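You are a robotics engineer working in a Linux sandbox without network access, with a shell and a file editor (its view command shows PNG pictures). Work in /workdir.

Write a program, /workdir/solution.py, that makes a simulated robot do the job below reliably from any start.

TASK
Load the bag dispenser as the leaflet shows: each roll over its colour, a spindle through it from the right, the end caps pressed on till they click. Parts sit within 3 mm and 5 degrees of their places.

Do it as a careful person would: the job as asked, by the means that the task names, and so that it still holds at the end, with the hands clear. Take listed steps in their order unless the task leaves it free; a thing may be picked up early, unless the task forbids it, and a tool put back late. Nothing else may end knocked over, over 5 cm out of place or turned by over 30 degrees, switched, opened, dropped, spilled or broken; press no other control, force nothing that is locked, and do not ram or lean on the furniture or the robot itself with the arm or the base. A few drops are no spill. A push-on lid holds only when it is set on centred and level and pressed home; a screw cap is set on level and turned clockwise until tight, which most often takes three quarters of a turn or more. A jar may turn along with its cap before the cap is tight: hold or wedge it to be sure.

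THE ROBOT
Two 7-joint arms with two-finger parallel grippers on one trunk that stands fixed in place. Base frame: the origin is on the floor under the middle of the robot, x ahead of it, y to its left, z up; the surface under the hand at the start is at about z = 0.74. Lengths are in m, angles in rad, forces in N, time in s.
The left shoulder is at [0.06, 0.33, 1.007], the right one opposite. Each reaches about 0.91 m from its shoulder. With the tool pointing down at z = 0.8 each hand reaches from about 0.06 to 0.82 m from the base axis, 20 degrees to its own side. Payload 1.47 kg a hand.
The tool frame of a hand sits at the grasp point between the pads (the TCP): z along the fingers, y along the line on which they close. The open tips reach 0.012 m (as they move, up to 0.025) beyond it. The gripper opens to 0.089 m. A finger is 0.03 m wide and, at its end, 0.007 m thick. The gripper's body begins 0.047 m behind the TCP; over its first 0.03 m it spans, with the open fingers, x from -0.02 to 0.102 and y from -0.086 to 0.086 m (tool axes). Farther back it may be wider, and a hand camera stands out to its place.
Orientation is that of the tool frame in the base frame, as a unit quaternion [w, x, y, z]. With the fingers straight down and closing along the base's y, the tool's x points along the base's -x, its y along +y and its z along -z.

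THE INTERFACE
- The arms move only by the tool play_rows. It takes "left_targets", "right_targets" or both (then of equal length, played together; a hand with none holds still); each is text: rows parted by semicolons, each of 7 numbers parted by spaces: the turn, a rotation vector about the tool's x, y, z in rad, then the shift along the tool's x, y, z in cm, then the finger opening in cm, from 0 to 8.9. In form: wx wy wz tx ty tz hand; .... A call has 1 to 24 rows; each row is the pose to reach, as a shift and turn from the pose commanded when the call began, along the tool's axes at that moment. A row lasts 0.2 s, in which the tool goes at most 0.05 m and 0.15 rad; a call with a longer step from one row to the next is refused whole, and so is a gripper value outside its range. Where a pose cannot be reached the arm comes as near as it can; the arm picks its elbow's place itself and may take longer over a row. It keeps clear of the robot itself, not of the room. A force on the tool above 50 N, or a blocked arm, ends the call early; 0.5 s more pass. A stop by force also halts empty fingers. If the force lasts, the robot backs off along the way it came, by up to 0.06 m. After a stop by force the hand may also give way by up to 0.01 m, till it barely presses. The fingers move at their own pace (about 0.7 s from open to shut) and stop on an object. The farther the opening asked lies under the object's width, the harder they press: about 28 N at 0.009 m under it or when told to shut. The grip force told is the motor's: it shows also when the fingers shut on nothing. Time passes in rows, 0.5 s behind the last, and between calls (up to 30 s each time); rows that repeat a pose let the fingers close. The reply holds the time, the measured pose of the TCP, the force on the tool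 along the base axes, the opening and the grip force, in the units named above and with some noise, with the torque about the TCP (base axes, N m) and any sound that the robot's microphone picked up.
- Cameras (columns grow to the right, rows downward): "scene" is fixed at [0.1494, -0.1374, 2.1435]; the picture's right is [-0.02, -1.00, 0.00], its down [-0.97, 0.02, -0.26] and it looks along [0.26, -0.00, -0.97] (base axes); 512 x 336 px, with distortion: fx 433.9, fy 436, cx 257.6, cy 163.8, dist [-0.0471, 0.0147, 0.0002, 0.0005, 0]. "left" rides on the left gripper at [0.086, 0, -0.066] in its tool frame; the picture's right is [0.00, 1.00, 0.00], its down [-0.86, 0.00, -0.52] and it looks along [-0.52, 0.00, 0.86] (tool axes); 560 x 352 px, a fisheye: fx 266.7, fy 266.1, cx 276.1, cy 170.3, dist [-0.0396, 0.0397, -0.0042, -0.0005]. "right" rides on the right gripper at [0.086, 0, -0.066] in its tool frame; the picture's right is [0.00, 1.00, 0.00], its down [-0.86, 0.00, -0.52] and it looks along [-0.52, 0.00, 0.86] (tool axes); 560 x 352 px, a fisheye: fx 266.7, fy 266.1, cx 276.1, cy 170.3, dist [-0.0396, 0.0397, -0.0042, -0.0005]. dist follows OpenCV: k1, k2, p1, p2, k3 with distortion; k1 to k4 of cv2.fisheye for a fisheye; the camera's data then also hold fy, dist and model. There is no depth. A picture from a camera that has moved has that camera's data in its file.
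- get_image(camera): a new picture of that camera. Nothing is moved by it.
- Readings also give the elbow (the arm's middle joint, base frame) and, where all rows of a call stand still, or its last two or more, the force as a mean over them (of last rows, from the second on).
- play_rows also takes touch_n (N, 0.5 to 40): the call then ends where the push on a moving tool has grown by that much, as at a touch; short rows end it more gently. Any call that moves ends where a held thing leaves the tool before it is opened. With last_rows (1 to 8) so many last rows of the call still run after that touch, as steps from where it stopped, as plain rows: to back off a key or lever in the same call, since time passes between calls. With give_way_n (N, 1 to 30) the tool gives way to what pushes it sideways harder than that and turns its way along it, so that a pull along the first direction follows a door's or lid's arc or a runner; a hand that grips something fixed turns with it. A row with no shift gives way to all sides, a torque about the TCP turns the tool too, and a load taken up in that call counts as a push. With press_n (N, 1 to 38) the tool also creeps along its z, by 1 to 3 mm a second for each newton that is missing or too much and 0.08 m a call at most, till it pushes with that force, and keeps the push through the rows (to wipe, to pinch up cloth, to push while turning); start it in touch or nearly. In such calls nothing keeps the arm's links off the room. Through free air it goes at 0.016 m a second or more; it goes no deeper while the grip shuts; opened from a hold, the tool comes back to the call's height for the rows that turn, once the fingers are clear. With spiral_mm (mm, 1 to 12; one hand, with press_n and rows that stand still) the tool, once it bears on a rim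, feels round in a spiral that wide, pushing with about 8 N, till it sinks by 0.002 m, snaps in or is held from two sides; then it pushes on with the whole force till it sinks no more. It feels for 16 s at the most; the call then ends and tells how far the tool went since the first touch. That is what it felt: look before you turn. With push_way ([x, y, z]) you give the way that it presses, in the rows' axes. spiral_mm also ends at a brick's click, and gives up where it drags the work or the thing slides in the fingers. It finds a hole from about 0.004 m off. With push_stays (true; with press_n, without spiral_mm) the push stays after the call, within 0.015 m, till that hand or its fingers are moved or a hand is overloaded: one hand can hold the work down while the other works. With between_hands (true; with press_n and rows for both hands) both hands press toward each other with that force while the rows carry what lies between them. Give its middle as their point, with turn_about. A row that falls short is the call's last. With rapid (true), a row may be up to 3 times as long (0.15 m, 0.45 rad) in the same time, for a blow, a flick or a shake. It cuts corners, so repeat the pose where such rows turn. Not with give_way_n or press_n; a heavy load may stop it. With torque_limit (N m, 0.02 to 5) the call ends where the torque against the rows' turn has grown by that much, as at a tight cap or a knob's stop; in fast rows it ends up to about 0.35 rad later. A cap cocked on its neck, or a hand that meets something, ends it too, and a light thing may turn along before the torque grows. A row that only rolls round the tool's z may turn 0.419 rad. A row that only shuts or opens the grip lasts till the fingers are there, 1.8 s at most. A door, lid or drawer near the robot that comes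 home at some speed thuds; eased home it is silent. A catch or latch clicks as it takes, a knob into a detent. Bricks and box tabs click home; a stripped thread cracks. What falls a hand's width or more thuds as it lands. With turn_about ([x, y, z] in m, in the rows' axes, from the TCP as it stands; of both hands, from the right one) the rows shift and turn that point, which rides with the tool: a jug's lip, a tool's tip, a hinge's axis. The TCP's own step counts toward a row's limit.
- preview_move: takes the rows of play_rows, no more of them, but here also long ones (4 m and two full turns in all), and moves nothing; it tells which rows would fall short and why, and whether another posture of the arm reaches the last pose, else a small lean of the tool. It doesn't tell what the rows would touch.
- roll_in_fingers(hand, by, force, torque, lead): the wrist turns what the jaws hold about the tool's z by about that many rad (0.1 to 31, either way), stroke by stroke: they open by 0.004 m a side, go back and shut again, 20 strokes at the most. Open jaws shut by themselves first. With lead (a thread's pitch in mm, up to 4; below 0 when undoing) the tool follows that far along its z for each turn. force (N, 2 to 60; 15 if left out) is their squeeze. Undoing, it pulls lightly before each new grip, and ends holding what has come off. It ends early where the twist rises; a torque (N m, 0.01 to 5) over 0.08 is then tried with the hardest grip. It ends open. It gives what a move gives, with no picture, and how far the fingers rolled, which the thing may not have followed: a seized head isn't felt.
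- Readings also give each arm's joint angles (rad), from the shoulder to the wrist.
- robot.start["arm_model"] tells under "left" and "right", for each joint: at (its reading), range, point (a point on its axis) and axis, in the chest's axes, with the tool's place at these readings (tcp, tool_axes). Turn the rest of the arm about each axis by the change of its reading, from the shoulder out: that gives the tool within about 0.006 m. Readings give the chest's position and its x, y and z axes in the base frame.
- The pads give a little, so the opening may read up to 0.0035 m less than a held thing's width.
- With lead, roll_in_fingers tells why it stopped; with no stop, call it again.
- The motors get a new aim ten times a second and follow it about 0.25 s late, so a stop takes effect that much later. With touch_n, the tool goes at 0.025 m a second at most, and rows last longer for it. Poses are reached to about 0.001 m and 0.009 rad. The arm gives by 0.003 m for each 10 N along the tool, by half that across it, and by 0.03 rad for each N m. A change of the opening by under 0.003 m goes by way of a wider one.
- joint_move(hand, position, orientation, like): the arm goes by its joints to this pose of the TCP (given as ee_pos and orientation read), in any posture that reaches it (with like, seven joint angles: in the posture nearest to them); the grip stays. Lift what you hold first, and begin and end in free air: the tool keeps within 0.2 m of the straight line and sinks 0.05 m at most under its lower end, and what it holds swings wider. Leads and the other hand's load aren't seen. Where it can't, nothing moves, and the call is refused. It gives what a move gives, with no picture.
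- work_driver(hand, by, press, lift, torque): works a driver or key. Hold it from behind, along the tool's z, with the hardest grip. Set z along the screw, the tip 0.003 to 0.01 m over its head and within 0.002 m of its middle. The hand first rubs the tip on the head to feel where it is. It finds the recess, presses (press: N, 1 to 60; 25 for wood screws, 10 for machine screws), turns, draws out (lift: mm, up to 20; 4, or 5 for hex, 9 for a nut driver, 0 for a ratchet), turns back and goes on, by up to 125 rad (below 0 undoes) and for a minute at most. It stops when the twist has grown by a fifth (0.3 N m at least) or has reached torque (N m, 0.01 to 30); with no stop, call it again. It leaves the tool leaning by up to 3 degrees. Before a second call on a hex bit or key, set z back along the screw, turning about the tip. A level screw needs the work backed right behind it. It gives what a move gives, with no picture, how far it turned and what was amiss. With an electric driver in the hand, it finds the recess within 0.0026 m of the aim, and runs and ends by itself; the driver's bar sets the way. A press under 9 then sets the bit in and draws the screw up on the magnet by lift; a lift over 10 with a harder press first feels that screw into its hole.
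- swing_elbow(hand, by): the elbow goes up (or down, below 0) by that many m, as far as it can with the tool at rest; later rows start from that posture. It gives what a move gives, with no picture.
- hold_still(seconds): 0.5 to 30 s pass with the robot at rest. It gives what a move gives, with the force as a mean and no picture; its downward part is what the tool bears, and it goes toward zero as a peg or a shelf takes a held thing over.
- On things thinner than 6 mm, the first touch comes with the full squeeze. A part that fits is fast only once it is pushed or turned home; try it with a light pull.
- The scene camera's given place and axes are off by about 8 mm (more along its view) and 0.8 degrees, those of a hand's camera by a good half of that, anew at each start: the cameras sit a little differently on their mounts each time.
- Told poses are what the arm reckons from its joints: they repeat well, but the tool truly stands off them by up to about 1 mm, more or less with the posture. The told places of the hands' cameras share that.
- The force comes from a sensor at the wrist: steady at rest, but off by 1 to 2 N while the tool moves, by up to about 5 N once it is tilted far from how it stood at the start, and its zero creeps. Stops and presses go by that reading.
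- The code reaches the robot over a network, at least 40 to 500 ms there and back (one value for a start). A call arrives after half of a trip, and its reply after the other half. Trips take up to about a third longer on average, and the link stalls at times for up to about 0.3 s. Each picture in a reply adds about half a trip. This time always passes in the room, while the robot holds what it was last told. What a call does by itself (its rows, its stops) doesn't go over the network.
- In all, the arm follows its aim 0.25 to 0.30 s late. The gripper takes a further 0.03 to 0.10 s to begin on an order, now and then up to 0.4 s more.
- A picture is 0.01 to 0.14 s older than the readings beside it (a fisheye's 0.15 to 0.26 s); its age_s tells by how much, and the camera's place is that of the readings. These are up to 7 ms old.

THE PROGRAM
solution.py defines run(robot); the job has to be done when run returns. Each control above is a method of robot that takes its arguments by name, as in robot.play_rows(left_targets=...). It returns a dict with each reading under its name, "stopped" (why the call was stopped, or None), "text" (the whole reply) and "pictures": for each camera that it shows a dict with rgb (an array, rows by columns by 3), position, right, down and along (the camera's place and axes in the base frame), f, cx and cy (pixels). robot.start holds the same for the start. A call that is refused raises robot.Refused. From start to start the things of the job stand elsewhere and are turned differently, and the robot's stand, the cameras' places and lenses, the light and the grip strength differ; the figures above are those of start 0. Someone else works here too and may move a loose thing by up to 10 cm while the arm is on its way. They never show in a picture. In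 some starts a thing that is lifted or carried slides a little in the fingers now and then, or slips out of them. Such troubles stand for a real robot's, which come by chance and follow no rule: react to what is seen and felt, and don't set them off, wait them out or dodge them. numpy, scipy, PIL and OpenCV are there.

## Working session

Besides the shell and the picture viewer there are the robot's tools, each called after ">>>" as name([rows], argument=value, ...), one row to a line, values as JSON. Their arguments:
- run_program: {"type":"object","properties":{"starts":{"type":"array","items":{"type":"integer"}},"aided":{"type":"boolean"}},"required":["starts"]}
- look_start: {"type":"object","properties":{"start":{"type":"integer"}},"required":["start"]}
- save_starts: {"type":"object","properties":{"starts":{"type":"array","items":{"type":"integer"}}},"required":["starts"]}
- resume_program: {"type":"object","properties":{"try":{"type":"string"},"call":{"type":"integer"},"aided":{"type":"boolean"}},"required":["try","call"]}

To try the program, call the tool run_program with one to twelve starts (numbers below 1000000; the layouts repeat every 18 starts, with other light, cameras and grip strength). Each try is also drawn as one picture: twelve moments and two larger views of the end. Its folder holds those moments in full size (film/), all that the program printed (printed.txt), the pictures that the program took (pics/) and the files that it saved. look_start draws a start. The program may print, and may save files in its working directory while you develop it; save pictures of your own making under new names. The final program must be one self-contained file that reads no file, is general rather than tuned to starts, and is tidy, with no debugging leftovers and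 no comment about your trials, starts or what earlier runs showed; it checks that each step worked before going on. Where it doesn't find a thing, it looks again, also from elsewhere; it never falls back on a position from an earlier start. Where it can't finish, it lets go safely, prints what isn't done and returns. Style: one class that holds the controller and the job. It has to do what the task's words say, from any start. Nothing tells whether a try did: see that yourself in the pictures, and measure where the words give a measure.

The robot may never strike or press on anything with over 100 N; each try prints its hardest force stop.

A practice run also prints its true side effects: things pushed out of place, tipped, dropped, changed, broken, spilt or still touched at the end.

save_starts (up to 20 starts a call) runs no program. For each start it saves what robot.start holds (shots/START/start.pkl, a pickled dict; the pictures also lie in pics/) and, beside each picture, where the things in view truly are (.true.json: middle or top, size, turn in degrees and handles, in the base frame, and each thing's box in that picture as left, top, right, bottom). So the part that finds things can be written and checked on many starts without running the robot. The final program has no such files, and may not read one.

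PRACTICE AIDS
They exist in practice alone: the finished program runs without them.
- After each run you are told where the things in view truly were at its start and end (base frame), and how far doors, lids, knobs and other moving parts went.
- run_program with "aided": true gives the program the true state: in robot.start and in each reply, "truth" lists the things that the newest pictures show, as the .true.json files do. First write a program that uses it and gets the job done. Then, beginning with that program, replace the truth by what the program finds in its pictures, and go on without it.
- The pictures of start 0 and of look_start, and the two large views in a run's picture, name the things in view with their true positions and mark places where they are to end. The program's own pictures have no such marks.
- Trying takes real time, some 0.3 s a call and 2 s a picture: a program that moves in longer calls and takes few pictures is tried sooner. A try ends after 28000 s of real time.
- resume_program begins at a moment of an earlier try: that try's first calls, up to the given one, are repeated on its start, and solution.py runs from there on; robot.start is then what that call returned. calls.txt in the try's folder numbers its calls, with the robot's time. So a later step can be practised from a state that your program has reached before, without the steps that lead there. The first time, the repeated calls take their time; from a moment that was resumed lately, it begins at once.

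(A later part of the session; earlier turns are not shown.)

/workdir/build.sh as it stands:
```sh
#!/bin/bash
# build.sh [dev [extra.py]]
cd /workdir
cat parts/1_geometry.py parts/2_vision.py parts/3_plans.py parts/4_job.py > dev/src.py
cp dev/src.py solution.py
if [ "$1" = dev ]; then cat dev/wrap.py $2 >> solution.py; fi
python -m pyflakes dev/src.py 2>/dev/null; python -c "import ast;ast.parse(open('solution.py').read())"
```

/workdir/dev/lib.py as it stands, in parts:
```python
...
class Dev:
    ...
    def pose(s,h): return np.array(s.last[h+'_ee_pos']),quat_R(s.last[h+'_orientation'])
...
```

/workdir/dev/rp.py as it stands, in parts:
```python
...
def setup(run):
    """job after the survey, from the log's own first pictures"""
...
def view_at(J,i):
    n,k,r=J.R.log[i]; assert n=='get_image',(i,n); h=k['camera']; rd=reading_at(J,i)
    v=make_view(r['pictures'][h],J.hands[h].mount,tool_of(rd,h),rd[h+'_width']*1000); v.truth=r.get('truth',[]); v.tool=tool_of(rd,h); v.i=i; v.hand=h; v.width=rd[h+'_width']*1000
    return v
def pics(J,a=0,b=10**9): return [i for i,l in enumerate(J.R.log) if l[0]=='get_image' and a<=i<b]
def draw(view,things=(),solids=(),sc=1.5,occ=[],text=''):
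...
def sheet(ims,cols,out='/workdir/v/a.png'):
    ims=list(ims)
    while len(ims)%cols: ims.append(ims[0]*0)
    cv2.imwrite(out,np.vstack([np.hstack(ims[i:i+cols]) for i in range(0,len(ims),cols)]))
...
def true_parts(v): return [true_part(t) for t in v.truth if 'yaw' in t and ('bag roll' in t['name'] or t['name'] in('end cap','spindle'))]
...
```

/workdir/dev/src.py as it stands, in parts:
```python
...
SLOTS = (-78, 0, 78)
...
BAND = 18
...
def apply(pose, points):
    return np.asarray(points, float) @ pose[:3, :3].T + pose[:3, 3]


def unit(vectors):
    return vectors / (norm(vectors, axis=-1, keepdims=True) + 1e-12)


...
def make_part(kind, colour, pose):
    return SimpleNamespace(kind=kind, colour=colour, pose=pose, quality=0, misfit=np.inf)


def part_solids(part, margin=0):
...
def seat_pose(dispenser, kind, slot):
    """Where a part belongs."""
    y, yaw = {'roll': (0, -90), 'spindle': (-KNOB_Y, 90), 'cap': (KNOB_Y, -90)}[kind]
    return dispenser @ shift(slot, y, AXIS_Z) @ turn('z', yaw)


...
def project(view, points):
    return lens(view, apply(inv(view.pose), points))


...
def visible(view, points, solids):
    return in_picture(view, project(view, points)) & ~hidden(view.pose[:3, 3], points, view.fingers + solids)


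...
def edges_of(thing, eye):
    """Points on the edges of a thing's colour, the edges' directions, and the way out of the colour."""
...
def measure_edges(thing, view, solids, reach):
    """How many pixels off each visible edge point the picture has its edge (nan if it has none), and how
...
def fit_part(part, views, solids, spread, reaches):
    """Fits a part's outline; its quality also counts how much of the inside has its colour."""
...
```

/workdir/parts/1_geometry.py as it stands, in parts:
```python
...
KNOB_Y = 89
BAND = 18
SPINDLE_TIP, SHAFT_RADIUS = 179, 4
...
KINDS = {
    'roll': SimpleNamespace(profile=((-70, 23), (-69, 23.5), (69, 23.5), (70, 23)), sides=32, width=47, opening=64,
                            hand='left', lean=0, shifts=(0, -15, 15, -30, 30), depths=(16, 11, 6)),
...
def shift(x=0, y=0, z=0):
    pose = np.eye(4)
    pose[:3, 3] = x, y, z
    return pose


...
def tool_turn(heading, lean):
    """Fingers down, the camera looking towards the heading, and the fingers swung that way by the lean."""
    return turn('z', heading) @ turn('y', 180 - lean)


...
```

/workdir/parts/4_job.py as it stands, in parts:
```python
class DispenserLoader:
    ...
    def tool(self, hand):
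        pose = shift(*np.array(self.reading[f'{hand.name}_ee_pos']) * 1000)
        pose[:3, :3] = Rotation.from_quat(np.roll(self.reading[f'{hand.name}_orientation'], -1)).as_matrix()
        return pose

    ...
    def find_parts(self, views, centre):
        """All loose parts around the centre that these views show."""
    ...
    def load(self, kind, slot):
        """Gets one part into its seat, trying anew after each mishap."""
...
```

View /workdir/start0/pics/000_scene.png

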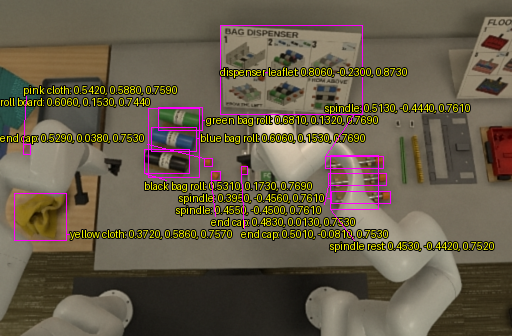

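```bash
cd /workdir/dev; cat > t1.py <<'E'
from rp import *
J=setup('007')
print(pics(J,27,76))
ims=[]
for i in (32,53,40,61):
    v=view_at(J,i); ims.append(draw(v,[],sc=1.5))
sheet(ims,2)
E
python t1.py
```

```text
[28, 30, 32, 34, 40, 47, 49, 51, 53, 55, 61, 66, 71]
```

View /workdir/v/a.png

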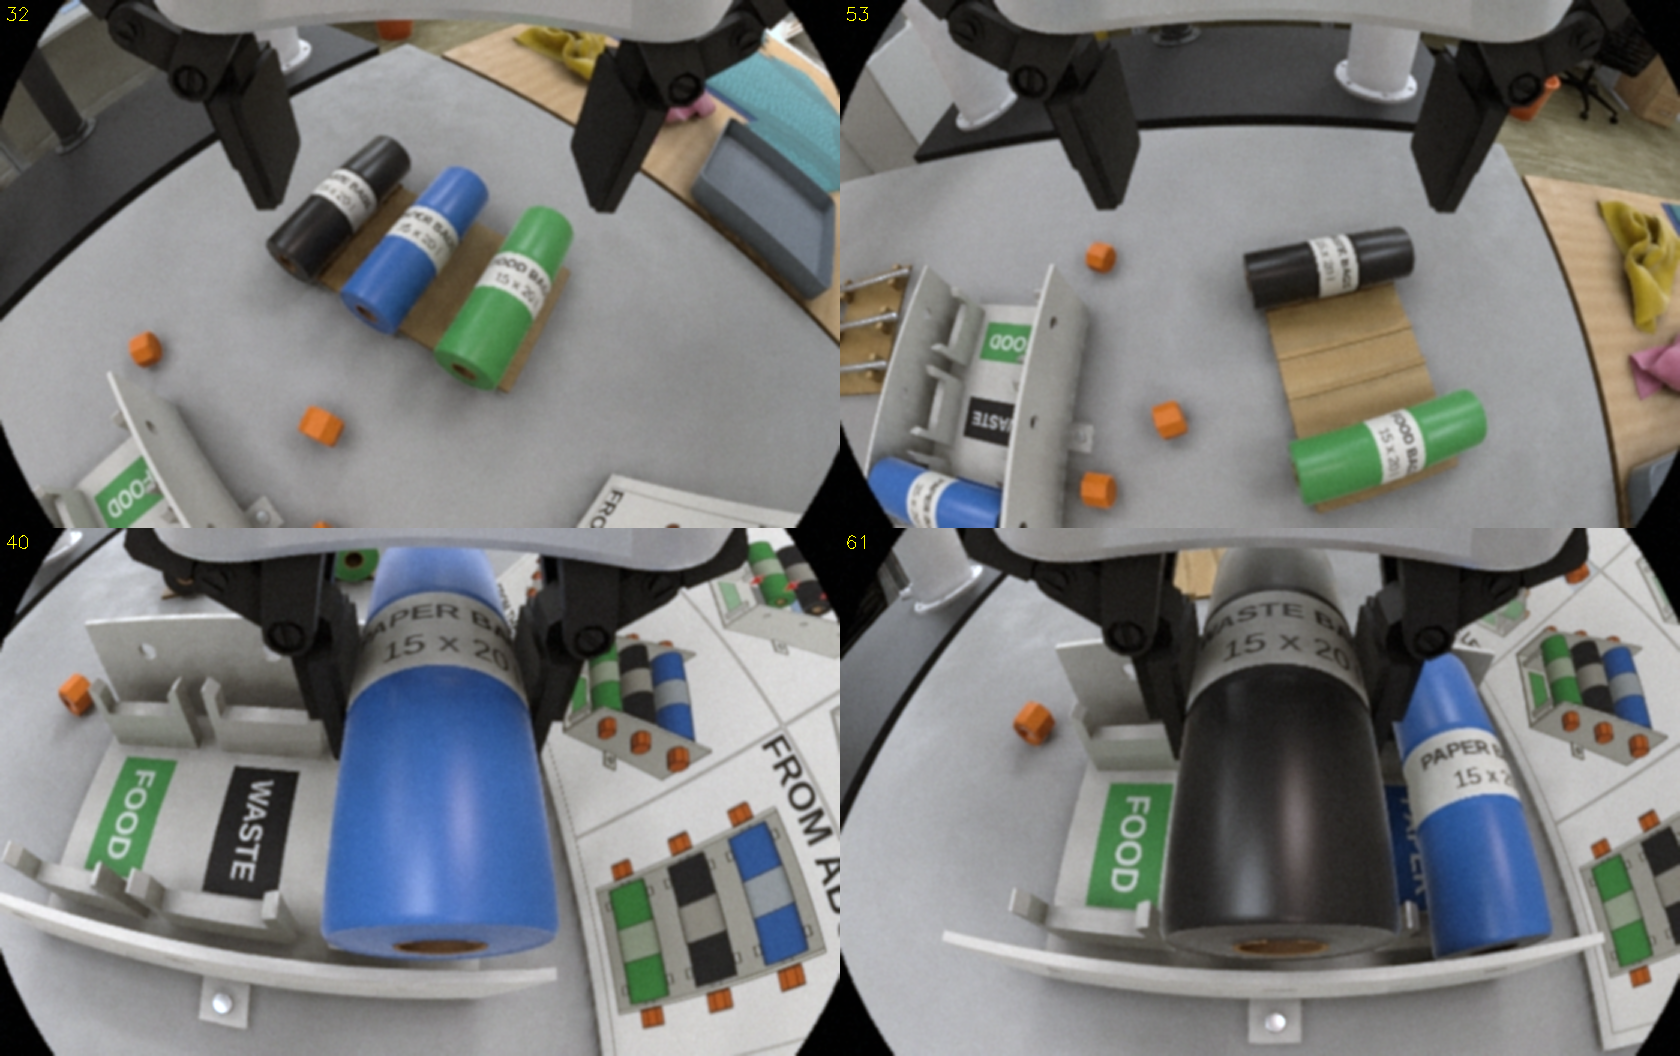

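```bash
cd /workdir/dev; cat > t2.py <<'E'
from rp import *
J=setup('007')
V={i:view_at(J,i) for i in pics(J,27,76)}
# per edge class gap in mm with truth pose (positive = picture's edge is further out of the colour)
for i in (28,30,32,34,47,49,51,53,55):
    v=V[i]
    for p in true_parts(v):
        if p.kind!='roll': continue
        if p.pose[2,3]>790: p.pose=seat_pose(J.hands['left'].dispenser,'roll',78)
        rel=inv(v.pose)@p.pose
        pts,d,o=edges_of(p,inv(rel)[:3,3]); occ=J.fixtures+[s for q in true_parts(v) if q.kind=='roll' and q.colour!=p.colour for s in part_solids(q)]
        seen=visible(v,apply(p.pose,pts),occ); pts=pts[seen]
        if len(pts)<30: continue
        e=measure_edges(p,v,occ,4)
        g=e.gaps/norm(e.change[:,:3],axis=1)
        band=abs(abs(pts[:,0])-BAND)<.01; end=abs(pts[:,0])>68.9; side=~band&~end
        # symmetric means
        eye=inv(rel)[:3,3]; n=unit(np.cross(eye,(1,0,0))); s=pts@n>0
        f=lambda m: np.nanmedian(g[m]) if m.any() else np.nan
        gx=e.gaps/abs(e.change[:,0]); fx=lambda m: np.nanmedian(gx[m]) if m.any() else np.nan
        print(i,p.colour.ljust(6),'dist %3.0f'%norm(eye),'side %5.2f %5.2f'%(f(side&s),f(side&~s)),' end %5.2f %5.2f'%(f(end&(pts[:,0]>0)),f(end&(pts[:,0]<0))),' band %5.2f %5.2f'%(fx(band&(pts[:,0]>0)),fx(band&(pts[:,0]<0))), ' eye',eye)
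E
python t2.py 2>&1 | grep -v Warn
```

```text
28 green  dist 336 side  0.43 -1.58  end -1.96  0.43  band  3.51  0.27  eye [109.83 -60.46 312.14]
28 black  dist 396 side  0.08 -2.59  end -1.75 -0.29  band  2.83  0.82  eye [ 110.71 -216.66  312.14]
28 blue   dist 359 side  0.86 -0.93  end -1.80  0.04  band  3.05  0.73  eye [ 110.27 -138.56  312.14]
30 green  dist 254 side  0.79 -1.33  end -1.47  0.76  band  3.31  0.50  eye [ 47.02 -15.47 249.04]
30 black  dist 306 side  0.57 -2.39  end -1.32  0.02  band  2.68  0.86  eye [  47.91 -171.67  249.04]
30 blue   dist 270 side  1.09 -1.40  end -1.14  0.31  band  3.09  0.79  eye [ 47.46 -93.57 249.04]
32 green  dist 291 side  0.67 -1.20  end -1.09  1.01  band  2.73  0.99  eye [-149.18  -18.45  249.43]
32 black  dist 339 side  0.72 -2.79  end -1.36  0.74  band  2.28  1.10  eye [-148.29 -174.65  249.43]
32 blue   dist 306 side  1.08 -1.09  end -0.91  1.12  band  2.72  1.20  eye [-148.73  -96.55  249.43]
34 green  dist 185 side  0.29 -0.33  end   nan -2.03  band  2.47  1.11  eye [-84.5   83.57 141.23]
34 black  dist 179 side  0.80  0.25  end -0.78 -0.96  band  2.29  1.15  eye [-83.62 -72.63 141.23]
34 blue   dist 164 side  0.85 -0.38  end -0.55 -2.28  band  2.17  1.19  eye [-84.06   5.47 141.23]
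47 blue   dist 216 side  2.60 -2.70  end  0.23  0.88  band  1.87  1.70  eye [ 36.06  -4.03 213.07]
49 green  dist 365 side  0.28 -0.56  end -0.98  0.43  band  2.56  1.00  eye [-181.46   45.15  313.27]
49 black  dist 377 side  0.99 -1.13  end -1.40  0.23  band  1.91  1.38  eye [-177.85 -111.01  313.27]
51 green  dist 365 side -0.25 -0.23  end -0.61  0.77  band  2.82  0.81  eye [-167.33  160.26  281.75]
51 black  dist 326 side -0.18 -0.64  end -0.85  0.27  band  2.13  1.44  eye [-163.72    4.1   281.75]
53 green  dist 297 side  0.48 -1.24  end -1.21 -0.92  band  2.77  0.84  eye [-93.17  -6.54 282.35]
53 black  dist 338 side  0.44 -0.50  end -1.34 -0.20  band  2.06  1.38  eye [ -89.56 -162.7   282.35]
55 green  dist 229 side -0.94  0.18  end -0.34 -0.91  band  2.65  0.63  eye [-87.02 159.   140.62]
55 black  dist 164 side  0.22 -0.09  end -0.39 -1.64  band  1.66  1.74  eye [-83.41   2.84 140.62]
```

```bash
cd /workdir/dev; cat > t3.py <<'E'
from rp import *
J=setup('007')
for i in (47,49,53,61):
    v=view_at(J,i)
    print(i,[ (t['name'],t.get('centre'),t.get('yaw')) for t in v.truth if 'blue bag' in t['name'] or 'disp' in t['name']], v.tool[:3,3], v.tool[:3,0], v.tool[:3,2])
print(J.hands['left'].dispenser[:3,3],J.hands['right'].dispenser[:3,3])
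ims=[]
for i in pics(J,0,27):
    v=view_at(J,i); d=make_part('dispenser','label',J.hands[v.hand].dispenser)
    ims.append(draw(v,[d],sc=1,occ=J.fixtures))
    e=measure_edges(d,v,J.fixtures,3); print(i,v.hand,np.nanmean(abs(e.gaps)).round(2),np.nanmean(e.gaps).round(2),e.share, v.tool[:3,3])
sheet(ims,3)
E
python t3.py 2>&1 | grep -v Warn
```

```text
47 [('blue bag roll', [0.641, -0.075, 0.797], -180.0), ('dispenser leaflet', [0.823, 0.007, 0.873], -85.0)] [636.9 -46.6 917.6] [-0.   -0.97  0.26] [ 0.01 -0.26 -0.97]
49 [('blue bag roll', [0.641, -0.075, 0.797], -180.0), ('dispenser leaflet', [0.823, 0.007, 0.873], -85.0)] [ 559.7  154.3 1009.4] [ 0. -1.  0.] [-0.01 -0.   -1.  ]
53 [('blue bag roll', [0.641, -0.075, 0.797], -180.0), ('dispenser leaflet', [0.823, 0.007, 0.873], -85.0)] [503.4 168.4 978.7] [ 1. -0. -0.] [-0. -0. -1.]
61 [('blue bag roll', [0.641, -0.075, 0.797], -180.0), ('dispenser leaflet', [0.823, 0.007, 0.873], -85.0)] [558.  -76.2 859.4] [ 0. -1.  0.] [ 0.  0. -1.]
[559.01 -76.02 739.77] [559.16 -73.47 739.88]
3 right 0.39 -0.39 1.0 [ 509.9  -33.2 1072.2]
5 right 0.4 -0.4 0.7916666666666666 [ 537.4   39.2 1071.9]
7 right 0.38 -0.38 1.0 [ 557.9 -135.9  893.8]
9 right 0.38 -0.37 1.0 [554.9 -71.4 895.2]
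11 right 0.36 -0.35 0.8541666666666666 [529.3 -50.1 904.1]
13 right 0.42 -0.42 1.0 [557.9 -20.1 885.5]
16 left 0.28 -0.27 1.0 [ 506.7  -70.8 1069.4]
18 left 0.28 -0.28 1.0 [ 487.6 -126.9 1051.8]
20 left 0.25 -0.25 1.0 [569.9  -7.2 894.3]
22 left 0.25 -0.24 1.0 [554.3 -70.1 894.6]
24 left 0.3 -0.29 0.8229166666666666 [524.  -86.7 904.4]
26 left 0.32 -0.32 1.0 [ 547.9 -120.4  885.5]
```

View /workdir/v/a.png

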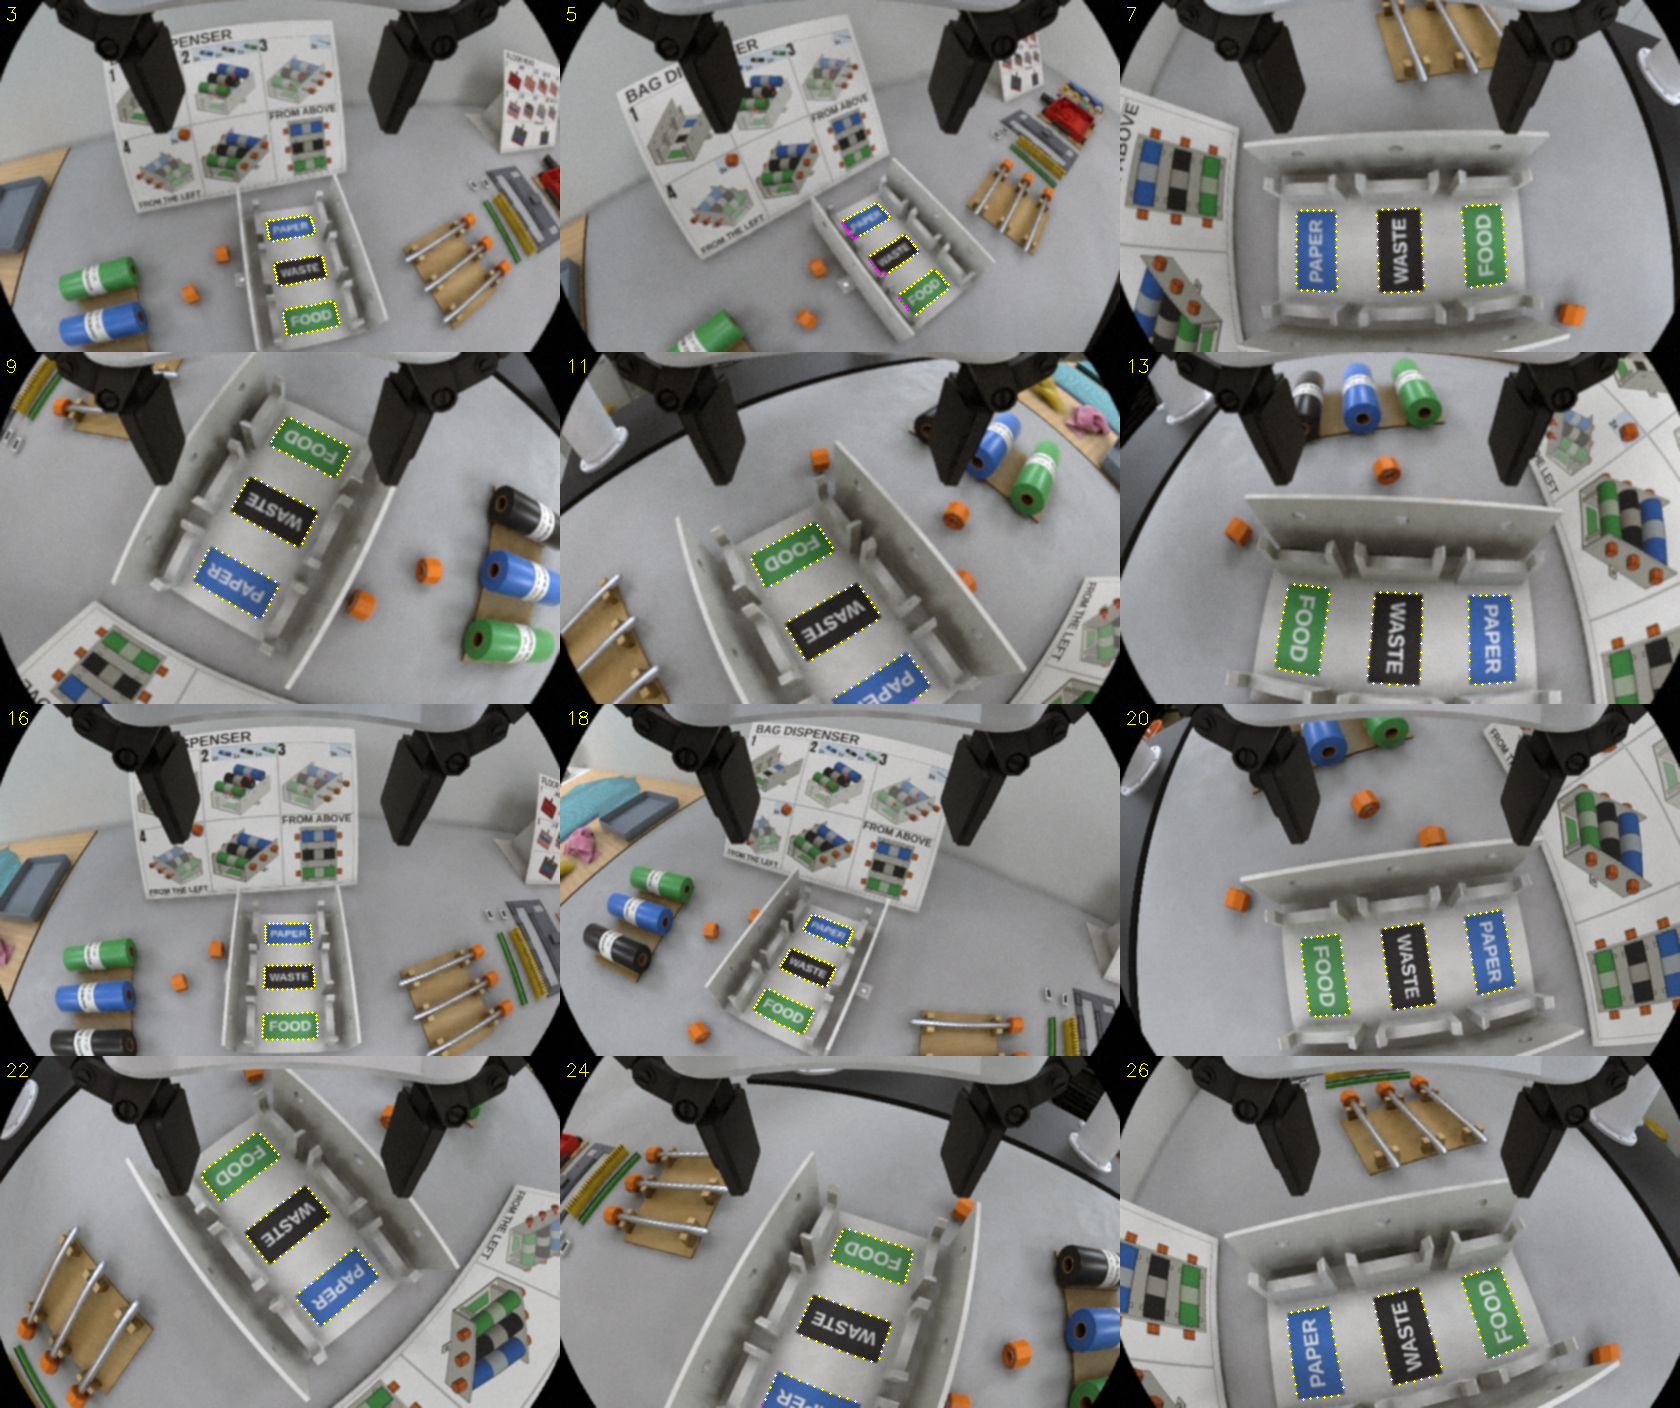

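```bash
cd /workdir/dev; cat > t4.py <<'E'
from rp import *
J=setup('007')
# rectify planes y=const of the dispenser frame
def rect(v,y,x0=-125,x1=125,z0=0,z1=85,s=6):
    X,Z=np.meshgrid(np.arange(x0,x1,1/s),np.arange(z1,z0,-1/s))
    P=apply(J.hands[v.hand].dispenser,np.stack([X,X*0+y,Z],-1)); p=project(v,P).astype(np.float32)
    im=cv2.remap(np.clip(v.rgb[...,::-1]*170,0,255).astype(np.uint8),p[...,0],p[...,1],cv2.INTER_CUBIC)
    for x in range(-120,121,10): cv2.line(im,(int((x-x0)*s),0),(int((x-x0)*s),14 if x%50 else 30),(0,0,255),1)
    for z in range(0,85,10): cv2.line(im,(0,int((z1-z)*s)),(20,int((z1-z)*s)),(0,0,255),1)
    for sl in SLOTS: cv2.circle(im,(int((sl-x0)*s),int((z1-57)*s)),int(23.5*s),(0,255,255),1)
    return im
ims=[rect(view_at(J,7),-47),rect(view_at(J,13),47),rect(view_at(J,26),-47)]
sheet(ims,1)
E
python t4.py; grep -h "" ../runs/00[3-6]*/printed.txt | head -0; python - <<'E'
import pickle,glob
for f in sorted(glob.glob('/workdir/runs/00[3-6]*/log.pkl')):
    L=pickle.load(open(f,'rb')); last=None
    for l in L:
        r=[x for x in l if isinstance(x,dict) and 'truth' in x]
        if r:
            s=[(t['name'][:5],t['centre']) for t in r[0]['truth'] if 'bag roll' in t['name'] and abs(t['centre'][2]-.797)<.003]
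            if s!=last and s: print(f[14:17],s)
            last=s
E
```

```text
(no output)
```

View /workdir/v/a.png

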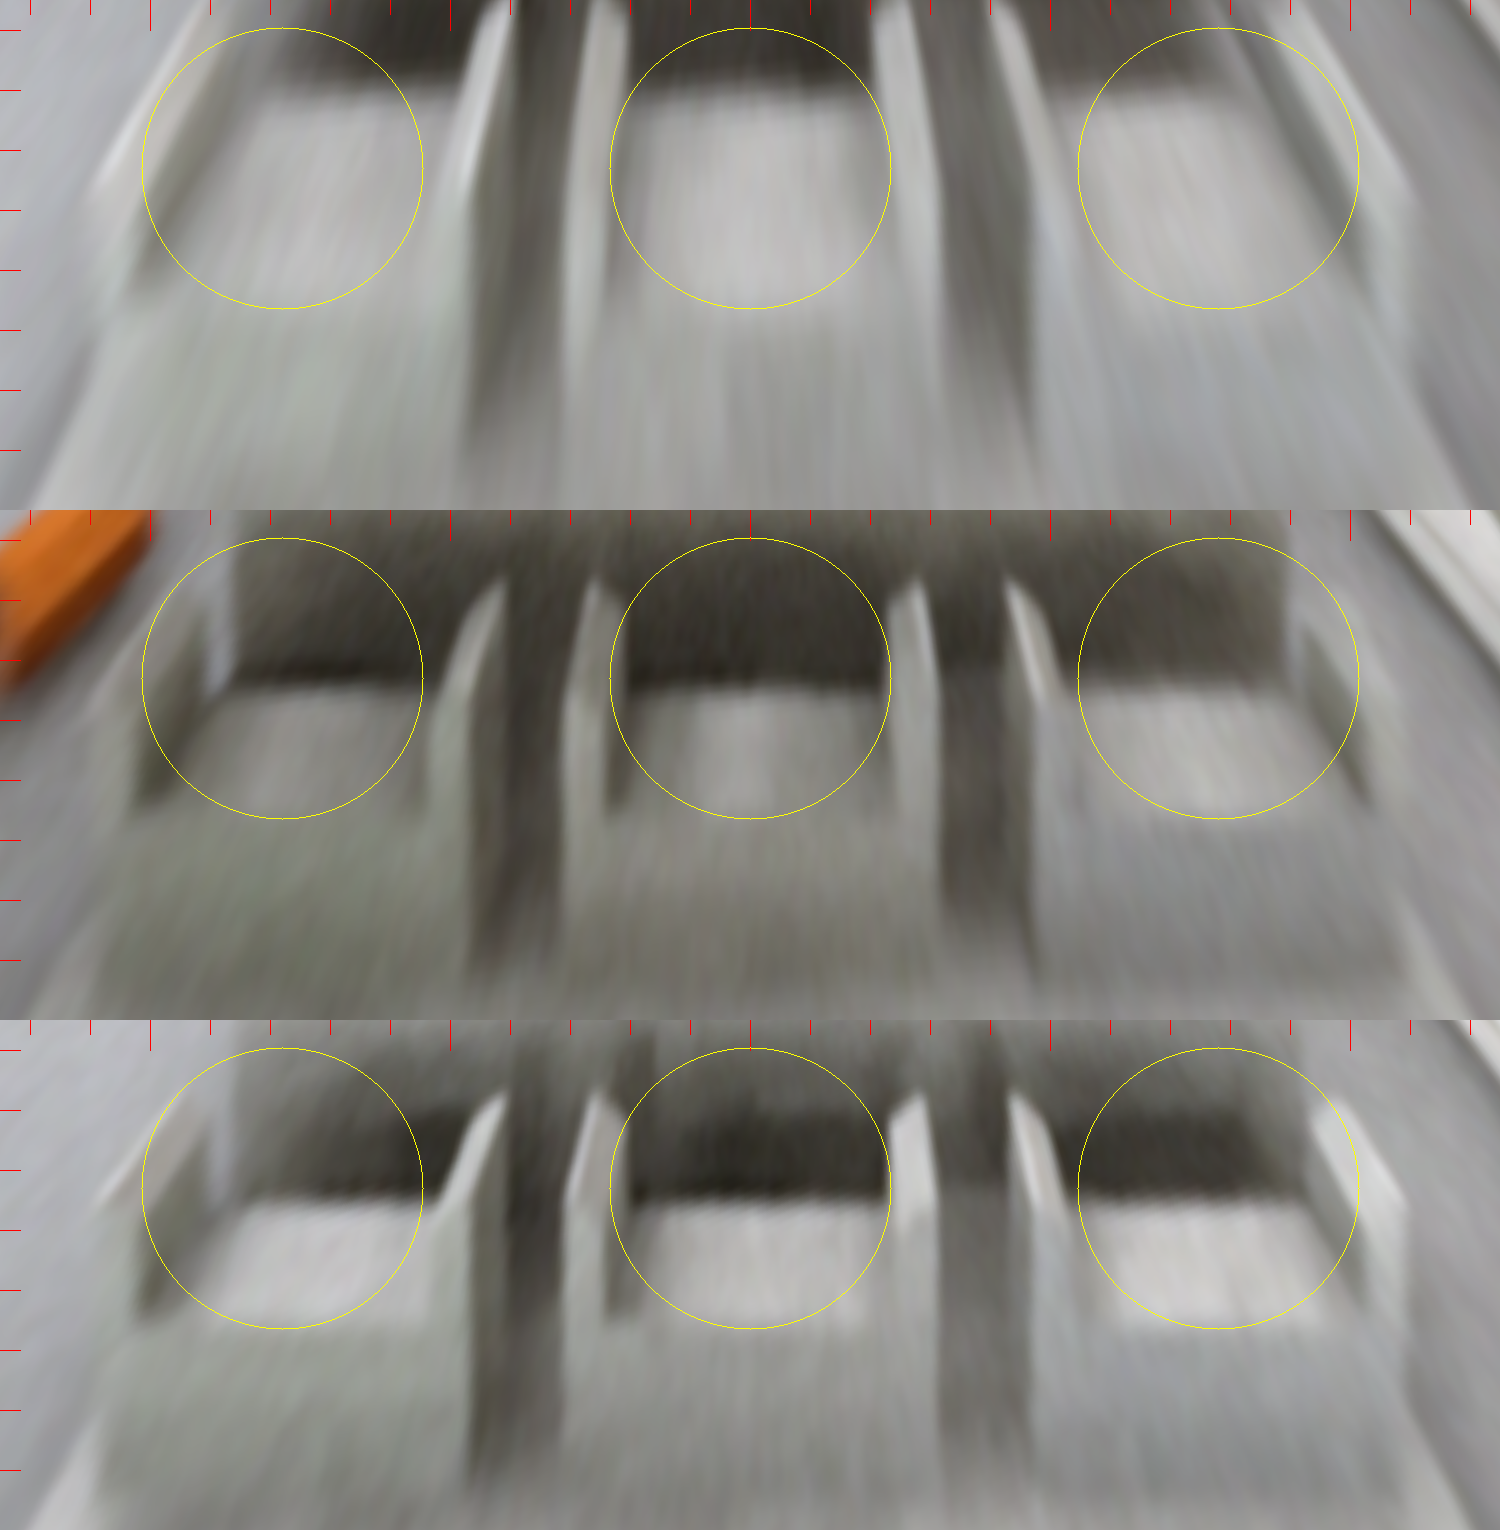

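```bash
cd /workdir; ls runs/00[3-6]*; python - <<'E'
import pickle,glob
for f in sorted(glob.glob('/workdir/runs/00[3-6]*/*.pkl')):
    L=pickle.load(open(f,'rb')); last=None
    print(f,type(L),len(L),type(L[0]), (list(L[0].keys()) if isinstance(L[0],dict) else [type(x) for x in L[0]]))
E
cat runs/004*/printed.txt | head -40; sed -n 36,48p runs/007*/calls.txt
```

```text
runs/003_start0:
calls.txt
film
film.png
log.pkl
pics
printed.txt
solution.py

runs/004_start0:
calls.txt
film
film.png
log.pkl
pics
printed.txt
solution.py

runs/005_start0:
calls.txt
film
film.png
log.pkl
pics
printed.txt
solution.py

runs/006_start0:
calls.txt
film
film.png
log.pkl
pics
printed.txt
solution.py
/workdir/runs/003_start0/log.pkl <class 'list'> 19 <class 'dict'> ['name', 'hand', 'pic', 'read', 'r']
/workdir/runs/004_start0/log.pkl <class 'list'> 34 <class 'dict'> ['name', 'hand', 'pic', 'read', 'r']
/workdir/runs/005_start0/log.pkl <class 'list'> 43 <class 'dict'> ['name', 'hand', 'pic', 'read', 'r']
/workdir/runs/006_start0/log.pkl <class 'list'> 28 <class 'dict'> ['name', 'hand', 'pic', 'read', 'r']
ik [ 0.33 -0.1  -0.14  2.05 -0.01  1.19  1.76] 4.672156698689729e-16
right at [ 0.5    -0.2498  0.9999] err mm [ 0.   0.2 -0.1] rot [ 0.0028 -0.     -0.0014] F [-0.1, 0.0, 0.1] w 0.0889 0.1 J [0.387, -0.096, -0.201, 2.051, -0.019, 1.185, 1.768] None
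time_s: 6.6
left_ee_pos: [0.4303, 0.2923, 1.0529]
left_orientation: [0.001, -0.001, 1.0, 0.0]
left_ft_force: [0.1, 0.0, -0.1]
left_mean force: [0.06, 0.02, -0.03]
left_wrist_torque: [0.0, 0.0, 0.0]
left_width: 0.0889
left_gripper_force: 0.0
left_joint angles: [0.496, -0.387, -0.326, 2.155, -0.124, 1.356, -2.922]
left_elbow: [0.011, 0.3759, 1.297]
right_ee_pos: [0.5, -0.2498, 0.9999]
right_orientation: [0.001, -0.707, 0.708, 0.001]
right_ft_force: [-0.1, 0.0, 0.1]
right_mean force: [-0.02, 0.05, 0.08]
right_wrist_torque: [0.0, -0.01, 0.01]
right_width: 0.0889
right_gripper_force: 0.1
right_joint angles: [0.387, -0.096, -0.201, 2.051, -0.019, 1.185, 1.768]
right_elbow: [0.0861, -0.331, 1.3039]
right joints allow a turn about the tool's z of: [1.222, -4.712]
chest position: [-0.0001, -0.0001, 1.0069]
chest axes: [[1.0, 0.0, 0.0], [0.0, 1.0, 0.0], [0.0, 0.0, 1.0]]
right at [ 0.5602 -0.1862  0.94  ] err mm [ 0.2  0.6 -0.1] rot [0.0004 0.0043 0.001 ] F [0.2, 0.0, 0.0] w 0.0889 0.1 J [0.403, 0.237, -0.063, 1.819, -0.162, 1.154, 1.983] None
right at [ 0.5595 -0.1394  0.9038] err mm [-0.5  0.6 -0. ] rot [-0.0028 -0.0021  0.0034] F [0.5, -0.1, -0.1] w 0.0889 0.1 J [0.564, 0.436, -0.051, 1.656, -0.374, 1.293, 2.232] None
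right at [ 0.5598 -0.2342  0.9193] err mm [-0.2 -0.4 -0.6] rot [ 0.001  -0.0029  0.0012] F [-0.3, 0.1, 0.0] w 0.0889 0.0 J [0.187, 0.161, -0.068, 1.998, 0.225, 0.97, 1.564] None
right at [ 0.5602 -0.2928  0.8858] err mm [ 0.2 -0.3 -0. ] rot [-0.0028  0.      0.    ] F [-0.4, 0.1, 0.0] w 0.0889 0.0 J [-0.03, 0.255, -0.103, 2.011, 0.637, 1.052, 1.066] None
right at [ 0.5003 -0.2725  0.8841] err mm [ 0.3  0.  -0. ] rot [-0.0005 -0.0045 -0.0003] F [-0.4, 0.1, -0.1] w 0.0889 0.0 J [-0.115, 0.161, -0.096, 2.217, 0.876, 1.157, 0.824] None
right at [ 0.6201 -0.2726  0.8842] err mm [ 0.1 -0.1  0.1] rot [ 0.0014 -0.0037  0.0015] F [-0.4, 0.0, 0.0] w 0.0889 0.1 J [-0.113, 0.503, -0.073, 1.73, 0.864, 1.243, 0.951] None
right at [ 0.5652 -0.2943  0.8581] err mm [ 0.2 -0.1 -0.4] rot [-0.001  -0.0013 -0.0006] F [-0.3, 0.0, -0.2] w 0.0889 0.1 J [-0.187, 0.442, -0.08, 1.93, 0.927, 1.26, 0.777] None
right at [ 0.56   -0.3036  0.9   ] err mm [0.  0.2 0.1] rot [ 0.001   0.0004 -0.0042] F [-0.1, -0.2, 0.0] w 0.0889 0.1 J [0.131, 0.18, -0.152, 2.028, 0.248, 0.953, 1.408] None
right at [ 0.4845 -0.2351  0.9118] err mm [-0.1  0.3  0.1] rot [-0.0027 -0.0027  0.0037] F [-0.2, -0.4, -0.3] w 0.0889 0.0 J [0.262, -0.096, -0.059, 2.337, 0.054, 0.827, 2.52] None
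right at [ 0.4571 -0.1446  0.8977] err mm [-0.1  0.   0.3] rot [ 0.0023  0.0005 -0.0037] F [0.1, 0.0, 0.1] w 0.0889 0.1 J [-0.195, -0.243, 0.667, 2.59, 0.269, 0.407, 3.051] None
right at [ 0.4498 -0.4469  0.8501] err mm [-0.2 -0.1  0. ] rot [0.0018 0.0001 0.0014] F [0.2, 0.1, 0.2] w 0.0889 0.0 J [-0.387, -0.044, 0.161, 2.475, -0.257, 0.686, 1.539] None
right at [ 0.45   -0.4645  0.814 ] err mm [ 0.  -0.5 -0. ] rot [-0.0028  0.      0.    ] F [0.2, 0.1, -0.1] w 0.0889 0.1 J [-0.438, 0.077, 0.106, 2.447, -0.021, 0.616, 1.255] None
right at [ 0.4306 -0.4207  0.8336] err mm [-0.2 -0.1 -0.4] rot [ 0.0013  0.0043 -0.0013] F [0.1, -0.1, 0.1] w 0.0889 0.0 J [-0.374, -0.063, 0.134, 2.538, 0.012, 0.668, 2.545] None
right at [ 0.3994 -0.4002  0.9999] err mm [-0.6 -0.2 -0.1] rot [ 0.0028 -0.0028  0.    ] F [0.2, -0.3, 0.0] w 0.0889 0.0 J [-0.206, -0.442, 0.0, 2.37, 0.003, 1.21, 1.365] None
ik [ 0.56  0.02  0.06  1.93 -0.    1.2   2.19] 3.059274569461063e-16
left at [0.4504 0.05   1.    ] err mm [0.4 0.  0. ] rot [ 0.     -0.0028 -0.0014] F [0.0, 0.1, 0.0] w 0.0889 0.2 J [0.503, 0.014, 0.122, 1.93, -0.003, 1.196, 2.194] None
36 70.0 s play_rows
37 72.4 s play_rows
38 74.3 s play_rows
39 78.1 s play_rows
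40 78.3 s get_image
41 79.8 s play_rows
42 81.0 s play_rows
43 84.4 s play_rows
44 85.8 s play_rows
45 87.6 s play_rows
46 90.2 s play_rows
47 90.5 s get_image
48 93.4 s play_rows
```

```bash
cd /workdir; python - <<'E'
import pickle,glob
for f in sorted(glob.glob('/workdir/runs/00[3-6]*/log.pkl')):
    L=pickle.load(open(f,'rb')); last=None
    for l in L:
        t=l['r'].get('truth',[])
        s=sorted((x['name'][:5],x['centre']) for x in t if 'centre' in x and abs(x['centre'][2]-.797)<.003)
        if s!=last and s: print(f[14:17],l['name'],s)
        last=s
L=pickle.load(open('/workdir/runs/007_start19/log.pkl','rb'))
for i in range(39,47):
    n,k,r=L[i]
    if n=='play_rows': print(i,r['left_ee_pos'],r['left_ft_force'],r['left_width'],r['stopped'],[ (t['centre'],t['yaw']) for t in r.get('truth',[]) if 'blue bag' in t['name']], list(r.get('pictures',{})))
print(L[43][2]['text'])
E
```

```text
005 roll_placed [('green', [0.48, -0.174, 0.797])]
005 sp_front [('green', [0.48, -0.174, 0.797]), ('spind', [0.637, -0.359, 0.799])]
005 sp_placed [('green', [0.48, -0.174, 0.797]), ('spind', [0.639, -0.18, 0.797])]
005 cap_front [('end c', [0.482, -0.047, 0.797]), ('green', [0.48, -0.174, 0.797]), ('spind', [0.639, -0.18, 0.797])]
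005 back [('end c', [0.482, -0.046, 0.797]), ('green', [0.48, -0.174, 0.797]), ('spind', [0.639, -0.18, 0.797])]
005 cap_front [('end c', [0.482, -0.071, 0.797]), ('green', [0.48, -0.174, 0.797]), ('spind', [0.639, -0.18, 0.797])]
005 done [('green', [0.48, -0.174, 0.797]), ('spind', [0.639, -0.18, 0.797])]
006 roll_placed [('green', [0.481, -0.175, 0.797])]
006 roll_placed [('black', [0.558, -0.175, 0.797]), ('green', [0.481, -0.175, 0.797])]
006 sp_front-0.002 [('black', [0.558, -0.175, 0.797]), ('green', [0.481, -0.175, 0.797]), ('spind', [0.482, -0.356, 0.796])]
006 sp_front0 [('black', [0.558, -0.175, 0.797]), ('green', [0.481, -0.175, 0.797]), ('spind', [0.482, -0.356, 0.798])]
006 sp_placed [('black', [0.558, -0.175, 0.797]), ('green', [0.481, -0.175, 0.797]), ('spind', [0.483, -0.18, 0.797])]
006 sp_front-0.002 [('black', [0.558, -0.175, 0.797]), ('green', [0.481, -0.175, 0.797]), ('spind', [0.483, -0.18, 0.797]), ('spind', [0.56, -0.356, 0.796])]
006 sp_front0 [('black', [0.558, -0.175, 0.797]), ('green', [0.481, -0.175, 0.797]), ('spind', [0.483, -0.18, 0.797]), ('spind', [0.56, -0.356, 0.798])]
006 sp_placed [('black', [0.558, -0.175, 0.797]), ('green', [0.481, -0.175, 0.797]), ('spind', [0.483, -0.18, 0.797]), ('spind', [0.559, -0.18, 0.797])]
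006 cap_front [('black', [0.558, -0.175, 0.797]), ('end c', [0.48, -0.046, 0.796]), ('green', [0.481, -0.175, 0.797]), ('spind', [0.483, -0.18, 0.797]), ('spind', [0.559, -0.18, 0.797])]
006 cap_front [('black', [0.558, -0.175, 0.797]), ('end c', [0.48, -0.07, 0.796]), ('green', [0.481, -0.175, 0.797]), ('spind', [0.483, -0.18, 0.797]), ('spind', [0.559, -0.18, 0.797])]
006 pressed [('black', [0.558, -0.175, 0.797]), ('end c', [0.482, -0.087, 0.797]), ('green', [0.481, -0.175, 0.797]), ('spind', [0.482, -0.181, 0.797]), ('spind', [0.559, -0.18, 0.797])]
006 done [('black', [0.558, -0.175, 0.797]), ('end c', [0.482, -0.086, 0.797]), ('green', [0.481, -0.175, 0.797]), ('spind', [0.483, -0.18, 0.797]), ('spind', [0.559, -0.18, 0.797])]
006 cap_front [('black', [0.558, -0.175, 0.797]), ('end c', [0.482, -0.086, 0.797]), ('end c', [0.56, -0.048, 0.797]), ('green', [0.481, -0.175, 0.797]), ('spind', [0.483, -0.18, 0.797]), ('spind', [0.559, -0.18, 0.797])]
006 cap_front [('black', [0.558, -0.175, 0.797]), ('end c', [0.482, -0.086, 0.797]), ('end c', [0.56, -0.072, 0.797]), ('green', [0.481, -0.175, 0.797]), ('spind', [0.483, -0.18, 0.797]), ('spind', [0.559, -0.18, 0.797])]
006 pressed [('black', [0.558, -0.175, 0.797]), ('end c', [0.482, -0.086, 0.797]), ('end c', [0.561, -0.086, 0.797]), ('green', [0.481, -0.175, 0.797]), ('spind', [0.483, -0.18, 0.797]), ('spind', [0.56, -0.18, 0.797])]
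006 done [('black', [0.558, -0.175, 0.797]), ('end c', [0.482, -0.086, 0.797]), ('end c', [0.56, -0.086, 0.797]), ('green', [0.481, -0.175, 0.797]), ('spind', [0.483, -0.18, 0.797]), ('spind', [0.56, -0.18, 0.797])]
39 [0.6348, -0.0764, 0.8583] [-0.3, 0.2, -1.0] 0.0469 None [([0.636, -0.078, 0.851], -171.0)] []
41 [0.6368, -0.0734, 0.858] [-0.1, 0.0, -1.1] 0.0469 None [([0.638, -0.075, 0.851], -179.0)] []
42 [0.6367, -0.0742, 0.8584] [0.0, 0.0, -1.3] 0.0469 None [([0.638, -0.076, 0.851], -178.0)] []
43 [0.6365, -0.0734, 0.8043] [-0.4, 0.4, 0.9] 0.0469 stopped in row 9 (left hand): the force on the tool changed by as much as was asked; the commanded pose now lies on the row's line, as far along as the tool got [([0.638, -0.075, 0.797], -180.0)] []
44 [0.6366, -0.0734, 0.8043] [0.2, -0.1, 0.1] 0.0644 None [([0.641, -0.075, 0.797], -180.0)] []
45 [0.6261, -0.0723, 0.8635] [0.1, 0.0, 0.4] 0.0644 None [([0.641, -0.075, 0.797], -180.0)] []
46 [0.6369, -0.0466, 0.9176] [-0.3, 0.3, 0.6] 0.0889 None [([0.641, -0.075, 0.797], -180.0)] []
time_s: 84.4
left_ee_pos: [0.6365, -0.0734, 0.8043]
left_orientation: [-0.051, 0.706, -0.703, 0.071]
left_ft_force: [-0.4, 0.4, 0.9]
left_wrist_torque: [-0.04, 0.03, 0.0]
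left_width: 0.0469
left_gripper_force: 27.9
left_joint angles: [0.949, 0.948, -0.496, 1.239, 0.401, 0.895, -1.127]
left_elbow: [0.2351, 0.129, 1.1401]
right_ee_pos: [0.3298, -0.4494, 1.0016]
right_orientation: [-0.002, -0.384, 0.924, -0.003]
right_ft_force: [0.0, 0.4, 0.3]
right_wrist_torque: [-0.06, 0.02, 0.0]
right_width: 0.0889
right_gripper_force: 0.1
right_joint angles: [0.476, -0.848, -0.66, 2.471, -0.489, 1.421, 2.436]
right_elbow: [-0.096, -0.4468, 1.232]
left joints allow a turn about the tool's z of: [2.443, -4.363]
chest position: [-0.0, -0.0001, 1.007]
chest axes: [[1.0, 0.0, 0.0], [0.0, 1.0, 0.0], [0.0, 0.0, 1.0]]
stopped in row 9 (left hand): the force on the tool changed by as much as was asked; the commanded pose now lies on the row's line, as far along as the tool got
```

```bash
cd /workdir; sed -i 's/^BAND = 18/BAND = 16/; s/profile=((-70, 23), (-69, 23.5), (69, 23.5), (70, 23))/profile=((-70, 22.5), (-69, 23.3), (69, 23.3), (70, 22.5))/' parts/1_geometry.py; ./build.sh dev; cd dev; cat > t5.py <<'E'
from rp import *
J=setup('007')
ims=[]
for i,c in ((40,'blue'),(61,'black'),(66,'black'),(71,'black')):
    v=view_at(J,i); t=[p for p in true_parts(v) if p.colour==c][0]
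    grip=shift(0,0,7.4)@tool_turn(0,0).T
    for dx in (-8,0,8):
        p=make_part('roll',c,v.tool@shift(dx)@grip)
        fit_part(p,[v],[],(8,.3,8,0,6,.3),(8,5,3,2,1,1))
        g=inv(v.tool)@p.pose
        print(i,dx,g[:3,3],g[:3,0]*100,'err',p.pose[:3,3]-t.pose[:3,3],round(p.quality,2),round(p.misfit,2))
        if dx==0: ims.append(draw(v,[p],sc=1.5))
sheet(ims,2)
for a,b in ((30,32),(51,53)):
    V=[view_at(J,a),view_at(J,b)]
    for p in J.find_parts(V,np.array([480,230,740])):
        if p.kind=='roll':
            t=[q for q in true_parts(V[0]) if q.colour==p.colour][0]; print(p.colour,p.pose[:3,3]-t.pose[:3,3],p.pose[:3,0]*100,t.pose[:3,0]*100,round(p.quality,2),round(p.misfit,2))
E
python t5.py
```

```text
40 -8 [-2.38  0.41  7.54] [-99.72   0.32  -7.47] err [-0.3   3.   -1.19] 0.59 1.07
40 0 [2.54 0.6  5.02] [-99.96   0.09  -2.99] err [-0.93 -1.92  1.25] 0.97 0.35
40 8 [2.55 0.6  5.01] [-99.96   0.09  -2.99] err [-0.93 -1.94  1.25] 0.97 0.36
61 -8 [-6.79  0.21  9.61] [-99.55   0.05  -9.49] err [-0.19  8.59 -3.21] 0.47 1.32
61 0 [5.77 0.46 2.75] [-99.99   0.58  -0.87] err [-0.44 -3.97  3.65] 0.65 1.02
61 8 [5.79 0.46 2.74] [-99.99   0.58  -0.86] err [-0.44 -3.99  3.66] 0.65 1.01
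66 -8 [-7.31  0.31 10.  ] [-99.57   0.08  -9.22] err [ 0.44  9.12 -2.72] 0.46 1.37
66 0 [2.75 0.97 4.56] [-99.98  -0.49  -1.78] err [-0.29 -1.26  2.08] 0.74 0.89
66 8 [10.49  0.17  0.24] [-99.95   1.11   2.98] err [ 0.46 -9.25  5.91] 0.63 1.16
71 -8 [-6.76  0.27  9.64] [-99.51   0.12  -9.84] err [-0.19  8.51 -2.93] 0.55 1.24
71 0 [2.85 0.93 4.47] [-99.96  -0.19  -2.76] err [-1.04 -1.37  1.66] 0.81 0.75
71 8 [2.86 0.93 4.46] [-99.96  -0.18  -2.76] err [-1.04 -1.38  1.68] 0.82 0.75
green [-0.65 -1.5   0.64] [-22.76  97.38  -0.13] [-22.5   97.44   0.  ] 0.98 0.25
black [-0.83 -1.06  0.83] [-22.72  97.39   0.01] [-22.5   97.44   0.  ] 0.87 0.45
blue [-0.7  -1.31  0.78] [-22.79  97.37  -0.17] [-22.5   97.44   0.  ] 1.0 0.27
green [-0.46 -1.34  0.46] [-22.55  97.42  -0.17] [-20.79  97.81   0.  ] 0.94 0.31
black [-0.55 -0.79  0.59] [-22.82  97.36  -0.32] [-20.79  97.81   0.  ] 0.92 0.35
```

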